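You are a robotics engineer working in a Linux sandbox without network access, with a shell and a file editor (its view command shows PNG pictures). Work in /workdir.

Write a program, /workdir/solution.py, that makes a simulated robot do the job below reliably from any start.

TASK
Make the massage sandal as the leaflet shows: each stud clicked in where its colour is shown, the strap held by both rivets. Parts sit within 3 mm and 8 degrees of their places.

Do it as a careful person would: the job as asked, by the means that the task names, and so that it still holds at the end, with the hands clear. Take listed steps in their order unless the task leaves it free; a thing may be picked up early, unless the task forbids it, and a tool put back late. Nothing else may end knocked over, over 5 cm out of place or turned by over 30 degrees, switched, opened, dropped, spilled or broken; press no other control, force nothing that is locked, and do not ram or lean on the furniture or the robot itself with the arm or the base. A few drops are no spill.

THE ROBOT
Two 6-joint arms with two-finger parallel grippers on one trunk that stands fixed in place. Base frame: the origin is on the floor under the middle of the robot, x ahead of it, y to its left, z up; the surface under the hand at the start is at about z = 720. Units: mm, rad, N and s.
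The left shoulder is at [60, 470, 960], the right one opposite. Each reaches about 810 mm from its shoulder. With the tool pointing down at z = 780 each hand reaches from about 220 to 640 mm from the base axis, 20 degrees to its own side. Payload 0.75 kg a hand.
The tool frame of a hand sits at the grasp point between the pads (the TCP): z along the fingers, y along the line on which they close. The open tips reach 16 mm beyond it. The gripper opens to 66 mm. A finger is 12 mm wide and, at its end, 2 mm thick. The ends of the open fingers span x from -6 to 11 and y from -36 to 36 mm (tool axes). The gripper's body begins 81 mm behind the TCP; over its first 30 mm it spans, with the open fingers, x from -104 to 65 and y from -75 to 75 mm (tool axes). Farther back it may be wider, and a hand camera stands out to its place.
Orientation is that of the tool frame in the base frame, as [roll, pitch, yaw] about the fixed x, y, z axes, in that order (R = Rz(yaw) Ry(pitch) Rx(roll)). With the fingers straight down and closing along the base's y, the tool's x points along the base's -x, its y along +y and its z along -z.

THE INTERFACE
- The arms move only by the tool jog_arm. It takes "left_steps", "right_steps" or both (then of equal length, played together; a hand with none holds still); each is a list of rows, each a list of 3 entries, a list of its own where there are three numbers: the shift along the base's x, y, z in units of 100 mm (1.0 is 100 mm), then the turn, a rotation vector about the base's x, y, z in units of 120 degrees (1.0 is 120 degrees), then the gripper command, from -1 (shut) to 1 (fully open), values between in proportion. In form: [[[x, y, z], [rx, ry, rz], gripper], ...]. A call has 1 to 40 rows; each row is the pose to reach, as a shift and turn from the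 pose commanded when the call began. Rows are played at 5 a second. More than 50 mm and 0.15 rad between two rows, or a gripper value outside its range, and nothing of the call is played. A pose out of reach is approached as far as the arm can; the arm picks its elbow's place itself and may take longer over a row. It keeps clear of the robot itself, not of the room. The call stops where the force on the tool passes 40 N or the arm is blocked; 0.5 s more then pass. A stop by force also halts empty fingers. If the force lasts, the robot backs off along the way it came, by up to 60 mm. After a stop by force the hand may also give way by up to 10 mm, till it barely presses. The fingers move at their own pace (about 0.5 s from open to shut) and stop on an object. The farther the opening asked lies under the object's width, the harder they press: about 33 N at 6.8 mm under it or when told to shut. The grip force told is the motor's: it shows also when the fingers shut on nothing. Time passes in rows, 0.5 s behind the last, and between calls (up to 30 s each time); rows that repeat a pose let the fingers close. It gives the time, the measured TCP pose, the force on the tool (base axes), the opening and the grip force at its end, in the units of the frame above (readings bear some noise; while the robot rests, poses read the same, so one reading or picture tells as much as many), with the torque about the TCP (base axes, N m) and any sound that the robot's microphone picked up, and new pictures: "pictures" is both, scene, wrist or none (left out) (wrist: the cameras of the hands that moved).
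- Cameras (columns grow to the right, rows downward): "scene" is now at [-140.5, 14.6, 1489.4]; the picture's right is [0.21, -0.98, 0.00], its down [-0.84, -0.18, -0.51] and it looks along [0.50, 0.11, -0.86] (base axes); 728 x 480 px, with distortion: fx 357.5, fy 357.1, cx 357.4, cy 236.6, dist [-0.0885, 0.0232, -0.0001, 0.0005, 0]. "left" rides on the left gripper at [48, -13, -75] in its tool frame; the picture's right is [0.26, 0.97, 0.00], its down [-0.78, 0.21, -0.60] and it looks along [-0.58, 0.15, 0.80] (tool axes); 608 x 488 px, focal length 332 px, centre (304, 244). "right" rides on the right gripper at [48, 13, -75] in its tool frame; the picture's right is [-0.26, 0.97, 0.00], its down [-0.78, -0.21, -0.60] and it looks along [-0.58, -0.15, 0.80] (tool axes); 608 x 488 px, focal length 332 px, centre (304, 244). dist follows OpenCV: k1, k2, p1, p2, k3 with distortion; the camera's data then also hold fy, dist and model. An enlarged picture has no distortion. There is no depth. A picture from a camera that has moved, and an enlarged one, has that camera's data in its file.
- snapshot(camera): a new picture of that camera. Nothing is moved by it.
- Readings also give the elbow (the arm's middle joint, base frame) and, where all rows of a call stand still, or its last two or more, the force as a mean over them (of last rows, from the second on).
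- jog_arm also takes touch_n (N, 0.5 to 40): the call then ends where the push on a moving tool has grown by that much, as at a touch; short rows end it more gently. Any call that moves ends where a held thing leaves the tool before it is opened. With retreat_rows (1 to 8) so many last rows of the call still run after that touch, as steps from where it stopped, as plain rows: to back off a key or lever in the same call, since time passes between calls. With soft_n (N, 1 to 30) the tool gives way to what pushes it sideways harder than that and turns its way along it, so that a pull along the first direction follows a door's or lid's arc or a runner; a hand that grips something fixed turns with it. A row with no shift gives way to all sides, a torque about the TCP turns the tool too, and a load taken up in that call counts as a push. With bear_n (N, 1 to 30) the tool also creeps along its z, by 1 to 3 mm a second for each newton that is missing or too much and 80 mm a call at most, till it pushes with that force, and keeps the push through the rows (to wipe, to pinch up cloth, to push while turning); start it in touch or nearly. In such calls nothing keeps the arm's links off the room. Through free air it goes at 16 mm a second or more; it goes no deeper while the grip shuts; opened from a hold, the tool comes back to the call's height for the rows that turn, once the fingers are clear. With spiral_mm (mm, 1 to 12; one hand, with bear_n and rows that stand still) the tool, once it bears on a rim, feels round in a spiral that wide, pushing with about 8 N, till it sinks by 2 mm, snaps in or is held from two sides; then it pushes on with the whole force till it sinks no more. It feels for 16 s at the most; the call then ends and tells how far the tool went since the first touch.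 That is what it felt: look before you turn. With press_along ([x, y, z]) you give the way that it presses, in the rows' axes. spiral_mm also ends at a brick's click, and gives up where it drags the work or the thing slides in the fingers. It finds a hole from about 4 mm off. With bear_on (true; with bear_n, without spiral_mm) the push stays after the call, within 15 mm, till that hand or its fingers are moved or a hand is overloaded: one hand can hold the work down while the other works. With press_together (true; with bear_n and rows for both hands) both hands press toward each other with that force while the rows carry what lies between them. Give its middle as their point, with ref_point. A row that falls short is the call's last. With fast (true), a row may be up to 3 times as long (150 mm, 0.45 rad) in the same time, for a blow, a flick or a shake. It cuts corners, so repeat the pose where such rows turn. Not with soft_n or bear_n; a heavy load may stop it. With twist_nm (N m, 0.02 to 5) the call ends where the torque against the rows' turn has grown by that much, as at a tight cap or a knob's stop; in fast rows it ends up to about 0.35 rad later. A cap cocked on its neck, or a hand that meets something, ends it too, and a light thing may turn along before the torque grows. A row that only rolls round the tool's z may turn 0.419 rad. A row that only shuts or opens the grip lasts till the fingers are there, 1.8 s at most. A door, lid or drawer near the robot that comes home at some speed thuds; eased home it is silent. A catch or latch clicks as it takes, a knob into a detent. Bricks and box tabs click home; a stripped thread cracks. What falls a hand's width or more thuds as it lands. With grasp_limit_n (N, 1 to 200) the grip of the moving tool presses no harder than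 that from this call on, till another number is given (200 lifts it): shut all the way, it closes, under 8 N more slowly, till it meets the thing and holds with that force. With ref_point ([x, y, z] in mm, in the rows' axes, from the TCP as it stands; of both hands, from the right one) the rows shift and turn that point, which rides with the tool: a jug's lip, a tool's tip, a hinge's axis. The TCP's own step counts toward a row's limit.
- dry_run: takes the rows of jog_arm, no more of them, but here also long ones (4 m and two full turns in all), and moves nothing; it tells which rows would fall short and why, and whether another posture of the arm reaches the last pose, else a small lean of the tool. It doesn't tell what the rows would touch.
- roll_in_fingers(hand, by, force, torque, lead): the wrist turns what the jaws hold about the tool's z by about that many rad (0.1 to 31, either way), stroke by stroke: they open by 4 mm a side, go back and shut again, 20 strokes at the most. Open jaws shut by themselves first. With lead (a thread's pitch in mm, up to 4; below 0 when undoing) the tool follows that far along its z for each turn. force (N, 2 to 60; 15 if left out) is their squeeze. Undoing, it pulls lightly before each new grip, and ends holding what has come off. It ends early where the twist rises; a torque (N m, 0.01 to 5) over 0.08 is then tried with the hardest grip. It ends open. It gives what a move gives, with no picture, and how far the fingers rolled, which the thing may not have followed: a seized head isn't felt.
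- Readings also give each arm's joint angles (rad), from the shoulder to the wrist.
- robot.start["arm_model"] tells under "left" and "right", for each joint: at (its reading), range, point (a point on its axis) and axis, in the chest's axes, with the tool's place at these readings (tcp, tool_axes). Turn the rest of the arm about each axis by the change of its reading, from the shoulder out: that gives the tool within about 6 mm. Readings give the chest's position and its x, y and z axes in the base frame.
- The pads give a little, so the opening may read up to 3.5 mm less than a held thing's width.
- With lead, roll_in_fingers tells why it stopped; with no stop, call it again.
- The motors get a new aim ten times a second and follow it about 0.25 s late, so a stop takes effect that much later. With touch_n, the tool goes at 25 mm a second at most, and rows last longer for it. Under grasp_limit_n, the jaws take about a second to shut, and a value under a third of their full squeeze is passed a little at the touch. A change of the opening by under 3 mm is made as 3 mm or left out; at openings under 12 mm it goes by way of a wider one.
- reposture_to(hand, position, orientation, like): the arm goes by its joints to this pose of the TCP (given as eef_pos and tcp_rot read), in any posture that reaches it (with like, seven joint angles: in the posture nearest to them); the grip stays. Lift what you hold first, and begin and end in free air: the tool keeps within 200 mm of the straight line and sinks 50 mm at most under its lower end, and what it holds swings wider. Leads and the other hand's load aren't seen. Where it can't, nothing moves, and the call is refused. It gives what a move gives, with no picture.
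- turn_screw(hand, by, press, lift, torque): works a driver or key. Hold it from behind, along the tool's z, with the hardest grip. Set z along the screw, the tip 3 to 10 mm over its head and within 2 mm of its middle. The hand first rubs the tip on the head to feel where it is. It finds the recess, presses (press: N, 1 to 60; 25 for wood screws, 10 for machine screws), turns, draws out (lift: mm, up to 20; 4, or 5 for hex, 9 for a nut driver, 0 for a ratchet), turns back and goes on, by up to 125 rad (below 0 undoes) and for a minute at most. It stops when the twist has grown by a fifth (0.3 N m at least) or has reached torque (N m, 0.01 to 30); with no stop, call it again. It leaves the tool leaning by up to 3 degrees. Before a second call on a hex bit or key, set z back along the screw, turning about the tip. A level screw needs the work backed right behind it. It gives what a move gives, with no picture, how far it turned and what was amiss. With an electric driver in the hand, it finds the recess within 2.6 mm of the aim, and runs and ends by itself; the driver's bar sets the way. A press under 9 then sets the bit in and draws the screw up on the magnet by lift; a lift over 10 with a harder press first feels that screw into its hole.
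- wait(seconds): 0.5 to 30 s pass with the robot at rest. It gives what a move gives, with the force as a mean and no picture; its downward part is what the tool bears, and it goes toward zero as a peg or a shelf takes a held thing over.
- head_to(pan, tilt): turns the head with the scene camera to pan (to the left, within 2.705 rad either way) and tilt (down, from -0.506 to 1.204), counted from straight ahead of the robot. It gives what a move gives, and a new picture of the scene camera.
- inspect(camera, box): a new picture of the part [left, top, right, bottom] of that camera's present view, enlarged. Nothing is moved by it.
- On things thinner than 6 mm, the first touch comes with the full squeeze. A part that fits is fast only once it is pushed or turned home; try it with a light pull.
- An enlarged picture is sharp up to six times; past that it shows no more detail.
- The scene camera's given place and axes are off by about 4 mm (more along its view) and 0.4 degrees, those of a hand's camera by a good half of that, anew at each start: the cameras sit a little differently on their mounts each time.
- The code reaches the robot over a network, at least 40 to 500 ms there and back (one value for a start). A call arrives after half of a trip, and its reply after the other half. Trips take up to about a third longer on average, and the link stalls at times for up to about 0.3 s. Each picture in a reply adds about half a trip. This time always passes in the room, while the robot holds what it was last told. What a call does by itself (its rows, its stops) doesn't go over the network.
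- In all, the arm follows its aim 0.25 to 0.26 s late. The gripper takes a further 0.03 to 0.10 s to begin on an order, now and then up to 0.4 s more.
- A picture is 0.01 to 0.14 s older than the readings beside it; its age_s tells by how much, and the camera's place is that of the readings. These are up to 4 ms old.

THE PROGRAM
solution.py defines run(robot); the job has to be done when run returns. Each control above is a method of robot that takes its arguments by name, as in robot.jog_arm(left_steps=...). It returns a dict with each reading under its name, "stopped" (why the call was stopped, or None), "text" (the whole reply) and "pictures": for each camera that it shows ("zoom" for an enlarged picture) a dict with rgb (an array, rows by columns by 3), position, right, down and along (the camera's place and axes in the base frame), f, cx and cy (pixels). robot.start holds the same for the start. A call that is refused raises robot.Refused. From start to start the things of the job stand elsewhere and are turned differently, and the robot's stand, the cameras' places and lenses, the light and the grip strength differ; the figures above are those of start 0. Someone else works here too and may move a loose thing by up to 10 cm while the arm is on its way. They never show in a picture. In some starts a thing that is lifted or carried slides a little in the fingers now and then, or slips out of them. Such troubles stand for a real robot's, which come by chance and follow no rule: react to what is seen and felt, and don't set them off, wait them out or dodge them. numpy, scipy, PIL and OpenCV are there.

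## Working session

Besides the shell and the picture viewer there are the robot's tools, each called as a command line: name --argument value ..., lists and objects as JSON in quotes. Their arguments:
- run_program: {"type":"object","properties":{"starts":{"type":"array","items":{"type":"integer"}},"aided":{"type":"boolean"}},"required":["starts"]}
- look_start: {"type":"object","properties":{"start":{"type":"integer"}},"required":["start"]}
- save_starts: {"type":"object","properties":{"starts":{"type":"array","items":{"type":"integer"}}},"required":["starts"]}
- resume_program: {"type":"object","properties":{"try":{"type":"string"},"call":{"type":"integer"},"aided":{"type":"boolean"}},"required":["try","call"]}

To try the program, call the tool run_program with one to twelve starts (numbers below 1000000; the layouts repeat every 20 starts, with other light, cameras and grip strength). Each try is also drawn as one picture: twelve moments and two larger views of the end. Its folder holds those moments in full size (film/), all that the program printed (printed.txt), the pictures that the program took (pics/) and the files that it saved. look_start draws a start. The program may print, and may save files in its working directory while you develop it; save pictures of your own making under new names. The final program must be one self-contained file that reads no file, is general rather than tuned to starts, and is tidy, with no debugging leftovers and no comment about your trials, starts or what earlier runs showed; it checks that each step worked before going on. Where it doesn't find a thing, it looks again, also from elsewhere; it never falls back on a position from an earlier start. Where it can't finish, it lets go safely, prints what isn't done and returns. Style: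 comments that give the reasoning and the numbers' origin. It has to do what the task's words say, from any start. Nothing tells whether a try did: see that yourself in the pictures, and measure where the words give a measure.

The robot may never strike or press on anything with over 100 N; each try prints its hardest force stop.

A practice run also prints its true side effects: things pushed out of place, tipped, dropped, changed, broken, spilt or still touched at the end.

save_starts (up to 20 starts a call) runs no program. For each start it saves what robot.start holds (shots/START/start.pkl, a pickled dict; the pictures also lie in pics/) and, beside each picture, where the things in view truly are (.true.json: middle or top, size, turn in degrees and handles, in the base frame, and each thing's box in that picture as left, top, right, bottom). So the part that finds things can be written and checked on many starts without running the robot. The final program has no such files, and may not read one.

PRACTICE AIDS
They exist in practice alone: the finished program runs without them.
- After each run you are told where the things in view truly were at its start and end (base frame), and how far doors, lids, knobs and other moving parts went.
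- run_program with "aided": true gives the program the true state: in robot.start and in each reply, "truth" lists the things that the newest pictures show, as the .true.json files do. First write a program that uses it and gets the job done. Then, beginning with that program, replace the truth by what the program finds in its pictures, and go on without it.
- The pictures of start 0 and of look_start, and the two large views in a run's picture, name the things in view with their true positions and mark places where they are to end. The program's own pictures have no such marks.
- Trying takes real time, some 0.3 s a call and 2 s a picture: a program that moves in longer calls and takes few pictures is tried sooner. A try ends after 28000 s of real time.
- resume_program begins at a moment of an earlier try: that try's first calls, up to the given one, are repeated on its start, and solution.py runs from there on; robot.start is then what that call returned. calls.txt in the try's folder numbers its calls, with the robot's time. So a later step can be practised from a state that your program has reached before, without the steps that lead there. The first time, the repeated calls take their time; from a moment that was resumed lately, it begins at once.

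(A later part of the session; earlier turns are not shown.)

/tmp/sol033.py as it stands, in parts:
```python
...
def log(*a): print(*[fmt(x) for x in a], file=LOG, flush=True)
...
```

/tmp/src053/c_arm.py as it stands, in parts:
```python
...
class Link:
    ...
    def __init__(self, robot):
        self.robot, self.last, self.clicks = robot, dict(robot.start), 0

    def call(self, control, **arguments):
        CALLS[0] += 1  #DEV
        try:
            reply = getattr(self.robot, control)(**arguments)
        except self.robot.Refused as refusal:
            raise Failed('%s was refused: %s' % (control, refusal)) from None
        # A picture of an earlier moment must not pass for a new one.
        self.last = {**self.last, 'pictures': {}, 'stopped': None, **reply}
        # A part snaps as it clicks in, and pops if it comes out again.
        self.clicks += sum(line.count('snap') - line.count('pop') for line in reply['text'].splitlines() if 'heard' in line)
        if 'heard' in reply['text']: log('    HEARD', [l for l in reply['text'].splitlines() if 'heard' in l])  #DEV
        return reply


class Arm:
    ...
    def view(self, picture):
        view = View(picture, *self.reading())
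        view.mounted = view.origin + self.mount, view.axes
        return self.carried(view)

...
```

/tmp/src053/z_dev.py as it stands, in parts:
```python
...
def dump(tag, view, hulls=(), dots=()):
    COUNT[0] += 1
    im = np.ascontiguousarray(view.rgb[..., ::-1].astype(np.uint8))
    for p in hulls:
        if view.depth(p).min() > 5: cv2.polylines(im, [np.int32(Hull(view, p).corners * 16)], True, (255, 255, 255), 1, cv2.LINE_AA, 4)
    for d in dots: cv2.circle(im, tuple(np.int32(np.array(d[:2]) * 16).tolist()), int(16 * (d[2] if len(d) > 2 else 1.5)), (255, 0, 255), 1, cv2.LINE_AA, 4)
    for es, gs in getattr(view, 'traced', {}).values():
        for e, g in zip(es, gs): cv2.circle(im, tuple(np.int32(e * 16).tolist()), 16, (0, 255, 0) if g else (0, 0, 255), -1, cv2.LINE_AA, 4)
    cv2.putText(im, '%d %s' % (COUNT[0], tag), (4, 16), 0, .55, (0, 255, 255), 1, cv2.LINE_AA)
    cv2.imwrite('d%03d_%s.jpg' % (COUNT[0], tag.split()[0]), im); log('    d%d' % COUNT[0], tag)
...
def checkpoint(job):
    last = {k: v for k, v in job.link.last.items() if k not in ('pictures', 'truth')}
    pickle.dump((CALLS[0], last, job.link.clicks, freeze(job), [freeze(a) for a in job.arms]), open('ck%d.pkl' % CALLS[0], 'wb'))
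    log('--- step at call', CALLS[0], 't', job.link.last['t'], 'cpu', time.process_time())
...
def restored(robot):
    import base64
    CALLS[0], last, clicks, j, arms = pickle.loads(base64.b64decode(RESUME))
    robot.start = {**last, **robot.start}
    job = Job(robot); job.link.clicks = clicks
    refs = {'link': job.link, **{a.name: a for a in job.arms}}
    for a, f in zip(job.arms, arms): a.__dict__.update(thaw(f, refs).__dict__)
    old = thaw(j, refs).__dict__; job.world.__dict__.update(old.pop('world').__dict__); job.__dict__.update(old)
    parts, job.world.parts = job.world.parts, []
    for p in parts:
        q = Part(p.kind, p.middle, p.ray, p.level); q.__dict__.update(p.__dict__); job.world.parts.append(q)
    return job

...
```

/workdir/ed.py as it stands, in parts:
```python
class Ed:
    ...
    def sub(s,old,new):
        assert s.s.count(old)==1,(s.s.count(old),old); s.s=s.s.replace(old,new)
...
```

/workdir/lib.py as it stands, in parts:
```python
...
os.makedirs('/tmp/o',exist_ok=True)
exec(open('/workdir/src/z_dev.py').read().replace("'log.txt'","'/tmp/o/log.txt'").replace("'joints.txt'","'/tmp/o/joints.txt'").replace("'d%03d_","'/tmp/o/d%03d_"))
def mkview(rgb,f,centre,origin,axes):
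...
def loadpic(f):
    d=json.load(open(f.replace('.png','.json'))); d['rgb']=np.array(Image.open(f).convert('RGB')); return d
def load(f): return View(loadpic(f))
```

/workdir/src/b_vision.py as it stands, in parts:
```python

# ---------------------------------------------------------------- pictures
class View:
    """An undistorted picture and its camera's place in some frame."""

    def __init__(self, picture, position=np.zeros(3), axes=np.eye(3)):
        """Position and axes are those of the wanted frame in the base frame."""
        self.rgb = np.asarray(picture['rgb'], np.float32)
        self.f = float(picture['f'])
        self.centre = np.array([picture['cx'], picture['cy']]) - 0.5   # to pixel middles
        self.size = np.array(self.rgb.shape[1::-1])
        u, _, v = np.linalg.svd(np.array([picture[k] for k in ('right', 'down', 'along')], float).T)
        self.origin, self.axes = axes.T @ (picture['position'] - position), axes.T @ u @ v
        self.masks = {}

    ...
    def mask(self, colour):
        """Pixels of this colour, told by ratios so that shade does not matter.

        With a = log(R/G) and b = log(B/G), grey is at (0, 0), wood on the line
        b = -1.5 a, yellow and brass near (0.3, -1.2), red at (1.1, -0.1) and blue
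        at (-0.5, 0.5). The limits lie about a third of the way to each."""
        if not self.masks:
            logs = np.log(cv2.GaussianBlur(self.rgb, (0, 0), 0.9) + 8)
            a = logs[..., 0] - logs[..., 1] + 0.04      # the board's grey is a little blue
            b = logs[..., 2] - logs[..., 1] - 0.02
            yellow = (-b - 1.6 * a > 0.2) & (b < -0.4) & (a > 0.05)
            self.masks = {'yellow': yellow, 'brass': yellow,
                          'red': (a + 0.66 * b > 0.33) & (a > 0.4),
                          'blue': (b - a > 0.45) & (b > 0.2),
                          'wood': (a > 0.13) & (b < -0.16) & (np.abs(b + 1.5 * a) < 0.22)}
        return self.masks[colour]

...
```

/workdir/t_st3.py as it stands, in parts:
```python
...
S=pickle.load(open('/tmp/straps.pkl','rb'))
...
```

```bash
cd /workdir && cat > t_cast3.py <<'E'
import glob, cv2, numpy as np, re, os, sys, json, pickle
norm=lambda v:np.linalg.norm(v,axis=-1)
def white_balance(rgb):
    rgb=cv2.blur(np.float32(rgb),(5,5))
    logs=np.log(rgb[rgb.min(2)>45])
    casts,grey=logs-logs.mean(1,keepdims=True),np.zeros(3)
    for radius in (0.3,0.2,0.1,0.1):
        grey=np.median(casts[norm(casts-grey)<radius],0)
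    return np.exp(-grey)
D={}
for d in glob.glob('shots/*')+sorted(glob.glob('runs/*')):
    s=int(re.findall(r'\d+$',d)[0])
    if s not in D and all(os.path.exists(d+'/pics/000_%s.png'%c) for c in ('scene','left','right')): D[s]=d
R={}
for s,d in sorted(D.items()):
    r={}
    for c in ('scene','left','right'):
        im=cv2.imread(d+'/pics/000_%s.png'%c)[...,::-1].astype(np.float32); g=white_balance(im); raw=im; im=im*g
        r[c+' a'],r[c+' b']=np.log(g[1]/g[0]),np.log(g[1]/g[2])
        l=np.log(cv2.GaussianBlur(im,(0,0),0.9)+8); a,b=l[...,0]-l[...,1],l[...,2]-l[...,1]
        grey=(np.hypot(a,b)<0.07)&(im.min(2)>45)
        y=im.mean(2)
        r[c+' light']=np.percentile(y[grey],75); r[c+' clip']=(raw.max(2)>252).mean()
        hp=y-cv2.medianBlur(y,3); r[c+' noise']=np.percentile(np.abs(y-cv2.blur(y,(3,3)))[grey],50)
        g1=np.hypot(*np.gradient(y)); g2=np.hypot(*np.gradient(cv2.GaussianBlur(y,(0,0),1.5))); e=g2>np.percentile(g2,99); r[c+' sharp']=np.percentile(g1[e]/g2[e],75)
        if c!='scene': r[c+' dark']=np.percentile(y,10)
        if c=='scene':
            wood=(a>0.09)&(b<-0.12)&(np.abs(b+1.5*a)<0.25); wood[:200]=0; wood=cv2.erode(wood.astype(np.uint8),np.ones((5,5)))>0
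            r['wood a'],r['wood b'],r['wood light']=np.median(a[wood]),np.median(b[wood]),np.median(y[wood])
    R[s]=r
pickle.dump(R,open('/tmp/cast.pkl','wb'))
print(len(R))
for k in R[0]:
    v=np.array([r[k] for r in R.values()]); S=np.array(list(R)); o=np.argsort(v)
    print('%-12s %.3f sd %.3f'%(k,v.mean(),v.std()),' '.join('%d:%.2f'%(S[i],v[i]) for i in o[:4]),'...',' '.join('%d:%.2f'%(S[i],v[i]) for i in o[-4:]))
E
python3 t_cast3.py
```

```text
302
scene a      -0.025 sd 0.035 2015:-0.17 2018:-0.13 54:-0.12 108:-0.11 ... 42:0.06 3170:0.06 3037:0.07 21:0.07
scene b      0.004 sd 0.037 3114:-0.08 107:-0.08 3110:-0.08 18:-0.08 ... 3178:0.09 55:0.09 3046:0.10 3050:0.11
scene light  134.956 sd 14.995 3174:97.65 49:101.82 1001:101.91 1002:109.40 ... 3120:171.57 3164:174.18 3147:179.90 3020:195.59
scene clip   0.001 sd 0.002 3194:0.00 3192:0.00 3:0.00 4:0.00 ... 56:0.01 108:0.01 3029:0.01 3020:0.01
scene noise  0.818 sd 0.286 3126:0.41 3151:0.41 1004:0.41 3165:0.41 ... 3103:1.41 3162:1.44 20:1.45 3012:1.49
scene sharp  2.302 sd 0.180 3185:1.98 3188:1.98 3129:1.99 29:1.99 ... 3016:2.62 3022:2.63 3100:2.63 1018:2.65
wood a       0.221 sd 0.017 3042:0.16 3:0.16 3048:0.17 3029:0.17 ... 3077:0.25 3002:0.26 3078:0.26 1018:0.26
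wood b       -0.334 sd 0.034 50:-0.40 3098:-0.39 12:-0.39 3081:-0.39 ... 3030:-0.26 3041:-0.26 110:-0.25 3038:-0.25
wood light   110.405 sd 28.213 3148:29.81 49:33.84 3048:38.32 3049:43.32 ... 52:159.72 3011:162.65 3020:162.85 56:175.70
left a       -0.036 sd 0.037 3002:-0.15 108:-0.14 3008:-0.14 3082:-0.12 ... 3054:0.04 3016:0.04 1012:0.04 3177:0.19
left b       0.016 sd 0.036 3177:-0.12 2015:-0.08 2014:-0.07 3031:-0.07 ... 3178:0.10 3098:0.10 3008:0.11 3050:0.12
left light   146.346 sd 17.268 3058:89.95 3177:106.47 3101:110.07 3189:110.39 ... 3072:190.88 3143:191.13 3118:193.59 3111:202.45
left clip    0.002 sd 0.007 7:0.00 44:0.00 50:0.00 1003:0.00 ... 3118:0.04 3006:0.04 3111:0.05 3193:0.05
left noise   0.756 sd 0.276 3161:0.33 3115:0.36 3165:0.37 3131:0.37 ... 3148:1.34 1016:1.34 32:1.35 3066:1.48
left sharp   2.252 sd 0.339 3115:1.64 46:1.64 2010:1.65 3036:1.67 ... 3020:3.02 2012:3.05 1006:3.07 3049:3.09
left dark    18.645 sd 3.497 3086:9.98 3101:10.33 3177:10.44 3189:10.60 ... 3193:27.34 3118:28.01 3111:28.56 3006:29.65
right a      -0.039 sd 0.035 3153:-0.15 3058:-0.13 3043:-0.12 3053:-0.12 ... 3198:0.04 3018:0.04 3145:0.04 3036:0.13
right b      0.014 sd 0.039 2015:-0.12 3036:-0.09 3018:-0.09 1001:-0.09 ... 3015:0.10 3153:0.11 3178:0.12 3050:0.19
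right light  132.274 sd 15.809 1017:96.58 3:97.91 2016:98.54 47:101.55 ... 3106:169.83 1012:183.09 9:185.20 17:187.51
right clip   0.001 sd 0.004 0:0.00 3192:0.00 2:0.00 3:0.00 ... 3057:0.01 3106:0.01 1012:0.04 17:0.05
right noise  0.758 sd 0.270 1004:0.37 3073:0.38 3013:0.40 3182:0.41 ... 3017:1.34 3103:1.36 17:1.37 3104:1.39
right sharp  2.321 sd 0.379 3088:1.61 3175:1.65 3154:1.67 3003:1.68 ... 3069:3.13 3079:3.15 3059:3.17 3055:3.18
right dark   20.025 sd 3.845 40:11.63 3016:12.65 3198:12.93 3135:12.94 ... 25:29.63 17:29.64 9:30.60 1012:32.61
```

```bash
cd /workdir && python3 - <<'E'
import cv2,numpy as np
def L(s,c):
    im=cv2.resize(cv2.imread('shots/%d/pics/000_%s.png'%(s,c)),(500,380),interpolation=cv2.INTER_AREA); cv2.putText(im,'%d %s'%(s,c),(4,18),0,.6,(0,255,255),2); return im
cv2.imwrite('v/a.png',np.vstack([np.hstack([L(s,c) for s in (3177,3036,3050,3148)]) for c in ('scene','left','right')]))
E
```

```text
(no output)
```

View /workdir/v/a.png

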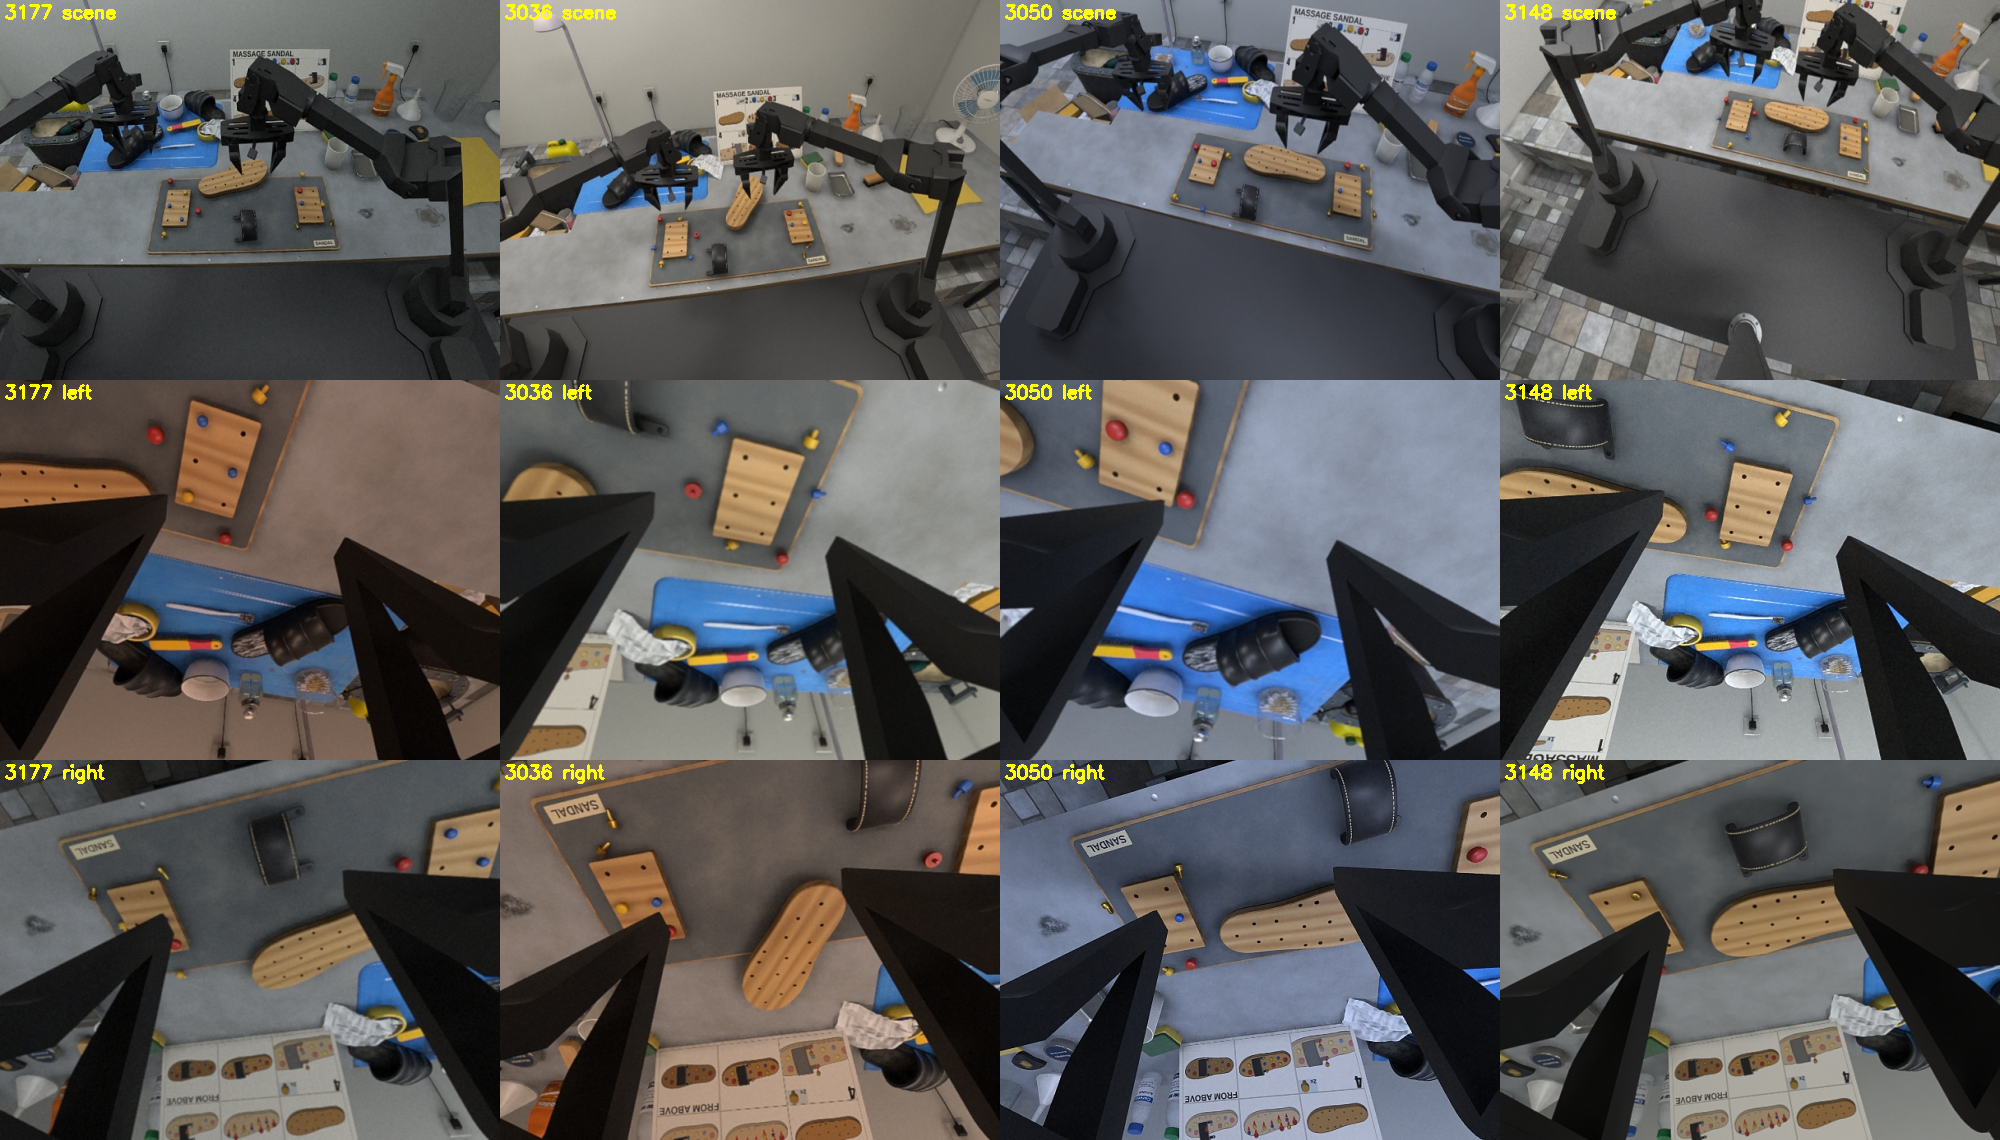

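```bash
cd /workdir && PYTHONPATH=. python3 - <<'E'
from ed import Ed
with Ed('src/b_vision.py') as e:
    e.sub('''# ---------------------------------------------------------------- pictures
''','''# ---------------------------------------------------------------- pictures
def white_balance(rgb):
    """Gains that undo the colour cast of camera and light. Table, board and wall are grey and fill most of a wide view."""
    rgb = cv2.blur(np.float32(rgb), (5, 5)) + 1
    logs = np.log(rgb[rgb.min(2) > np.percentile(rgb.min(2), 35)])      # the black fingers cover a third
    casts = logs - logs.mean(1, keepdims=True)
    for _ in range(4):      # each round drops the fifth that is farthest from grey
        off = norm(casts - np.median(casts, 0))
        casts = casts[off <= np.percentile(off, 80)]
    return np.exp(-casts.mean(0))


''')
    e.sub('''            a = logs[..., 0] - logs[..., 1] + 0.04      # the board's grey is a little blue
            b = logs[..., 2] - logs[..., 1] - 0.02
''','''            a, b = logs[..., 0] - logs[..., 1], logs[..., 2] - logs[..., 1]
''')
with Ed('src/c_arm.py') as e:
    e.sub('''dict(robot.start), 0
''','''dict(robot.start), 0
        self.gains = {camera: white_balance(picture['rgb']) for camera, picture in robot.start['pictures'].items()}
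''')
    e.sub('''        # A part snaps as it clicks in''','''        for camera, picture in self.last['pictures'].items():
            picture['rgb'] = picture['rgb'] * self.gains[arguments['camera'] if camera == 'zoom' else camera]
        # A part snaps as it clicks in''')
with Ed('src/z_dev.py') as e:
    e.sub("view.rgb[..., ::-1].astype(np.uint8)","view.rgb[..., ::-1].clip(0, 255).astype(np.uint8)")
    e.sub("""if k not in ('pictures', 'truth')}
""","""if k not in ('pictures', 'truth')}; last['gains'] = job.link.gains
""")
    e.sub("robot.start = {**last, **robot.start}","robot.start = {'pictures': {}, **last, **robot.start}")
    e.sub("job.link.clicks = clicks","job.link.clicks = clicks; job.link.gains = last.get('gains') or {c: np.float32([1.03, 1, 0.99]) for c in ('scene', 'left', 'right')}")
E
cat > t_cast4.py <<'E'
from lib import *
import re,pickle
R=pickle.load(open('/tmp/cast.pkl','rb')); out={c:[] for c in ('scene','left','right')}
for d in glob.glob('shots/*'):
    s=int(d.split('/')[1])
    for c in out:
        g=white_balance(loadpic(d+'/pics/000_%s.png'%c)['rgb']); out[c].append((s,np.log(g[1]/g[0])-R[s][c+' a'],np.log(g[1]/g[2])-R[s][c+' b'],np.log(g[1]/g[0]),np.log(g[1]/g[2])))
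print(g.dtype)
for c,v in out.items():
    v=np.array(v); print(c,v[:,1:].mean(0).round(3),v[:,1:].std(0).round(3),np.abs(v[:,1:3]).max(0).round(3))
# the board's grey and the wood in the first survey picture
rows=[]
for d in sorted(glob.glob('runs/04[23]*')+glob.glob('runs/05[34]*')):
    g=white_balance(loadpic(d+'/pics/000_scene.png')['rgb'])
    f=sorted(glob.glob(d+'/pics/0[01]*_zoom.png'))[0]; im=loadpic(f)['rgb']*g
    l=np.log(cv2.GaussianBlur(im,(0,0),0.9)+8)[190:330,200:560]; a,b=l[...,0]-l[...,1],l[...,2]-l[...,1]
    wood=cv2.erode(((a>0.07)&(b<-0.1)&(np.abs(b+1.5*a)<0.3)).astype(np.uint8),np.ones((5,5)))>0
    rows.append((np.median(a),np.median(b),*np.percentile(a[wood],(3,50)),*np.percentile(b[wood],(50,97)),*np.percentile((b+1.5*a)[wood],(3,50,97))))
rows=np.array(rows); np.set_printoptions(precision=3,suppress=True,linewidth=200); print(rows.mean(0),rows.std(0),rows.min(0),rows.max(0),sep='\n')
E
python3 t_cast4.py
```

```text
float32
scene [-0.    -0.004 -0.025  0.   ] [0.004 0.014 0.032 0.038] [0.01  0.032]
left [ 0.001  0.003 -0.035  0.019] [0.001 0.001 0.037 0.036] [0.004 0.007]
right [-0.     0.004 -0.038  0.017] [0.002 0.001 0.036 0.039] [0.01  0.009]
[-0.012  0.016  0.173  0.225 -0.352 -0.254 -0.054 -0.012  0.033]
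[0.006 0.02  0.012 0.008 0.021 0.022 0.012 0.012 0.012]
[-0.028 -0.008  0.138  0.21  -0.392 -0.29  -0.081 -0.034  0.009]
[-0.001  0.044  0.197  0.246 -0.31  -0.191 -0.025  0.018  0.059]
```

```bash
cd /workdir && PYTHONPATH=. python3 - <<'E'
from ed import Ed
with Ed('src/b_vision.py') as e:
    e.sub("(a > 0.13) & (b < -0.16)","(a > 0.12) & (b < -0.15)")
E
./mk.sh exp/full.py
```

```text
(no output)
```

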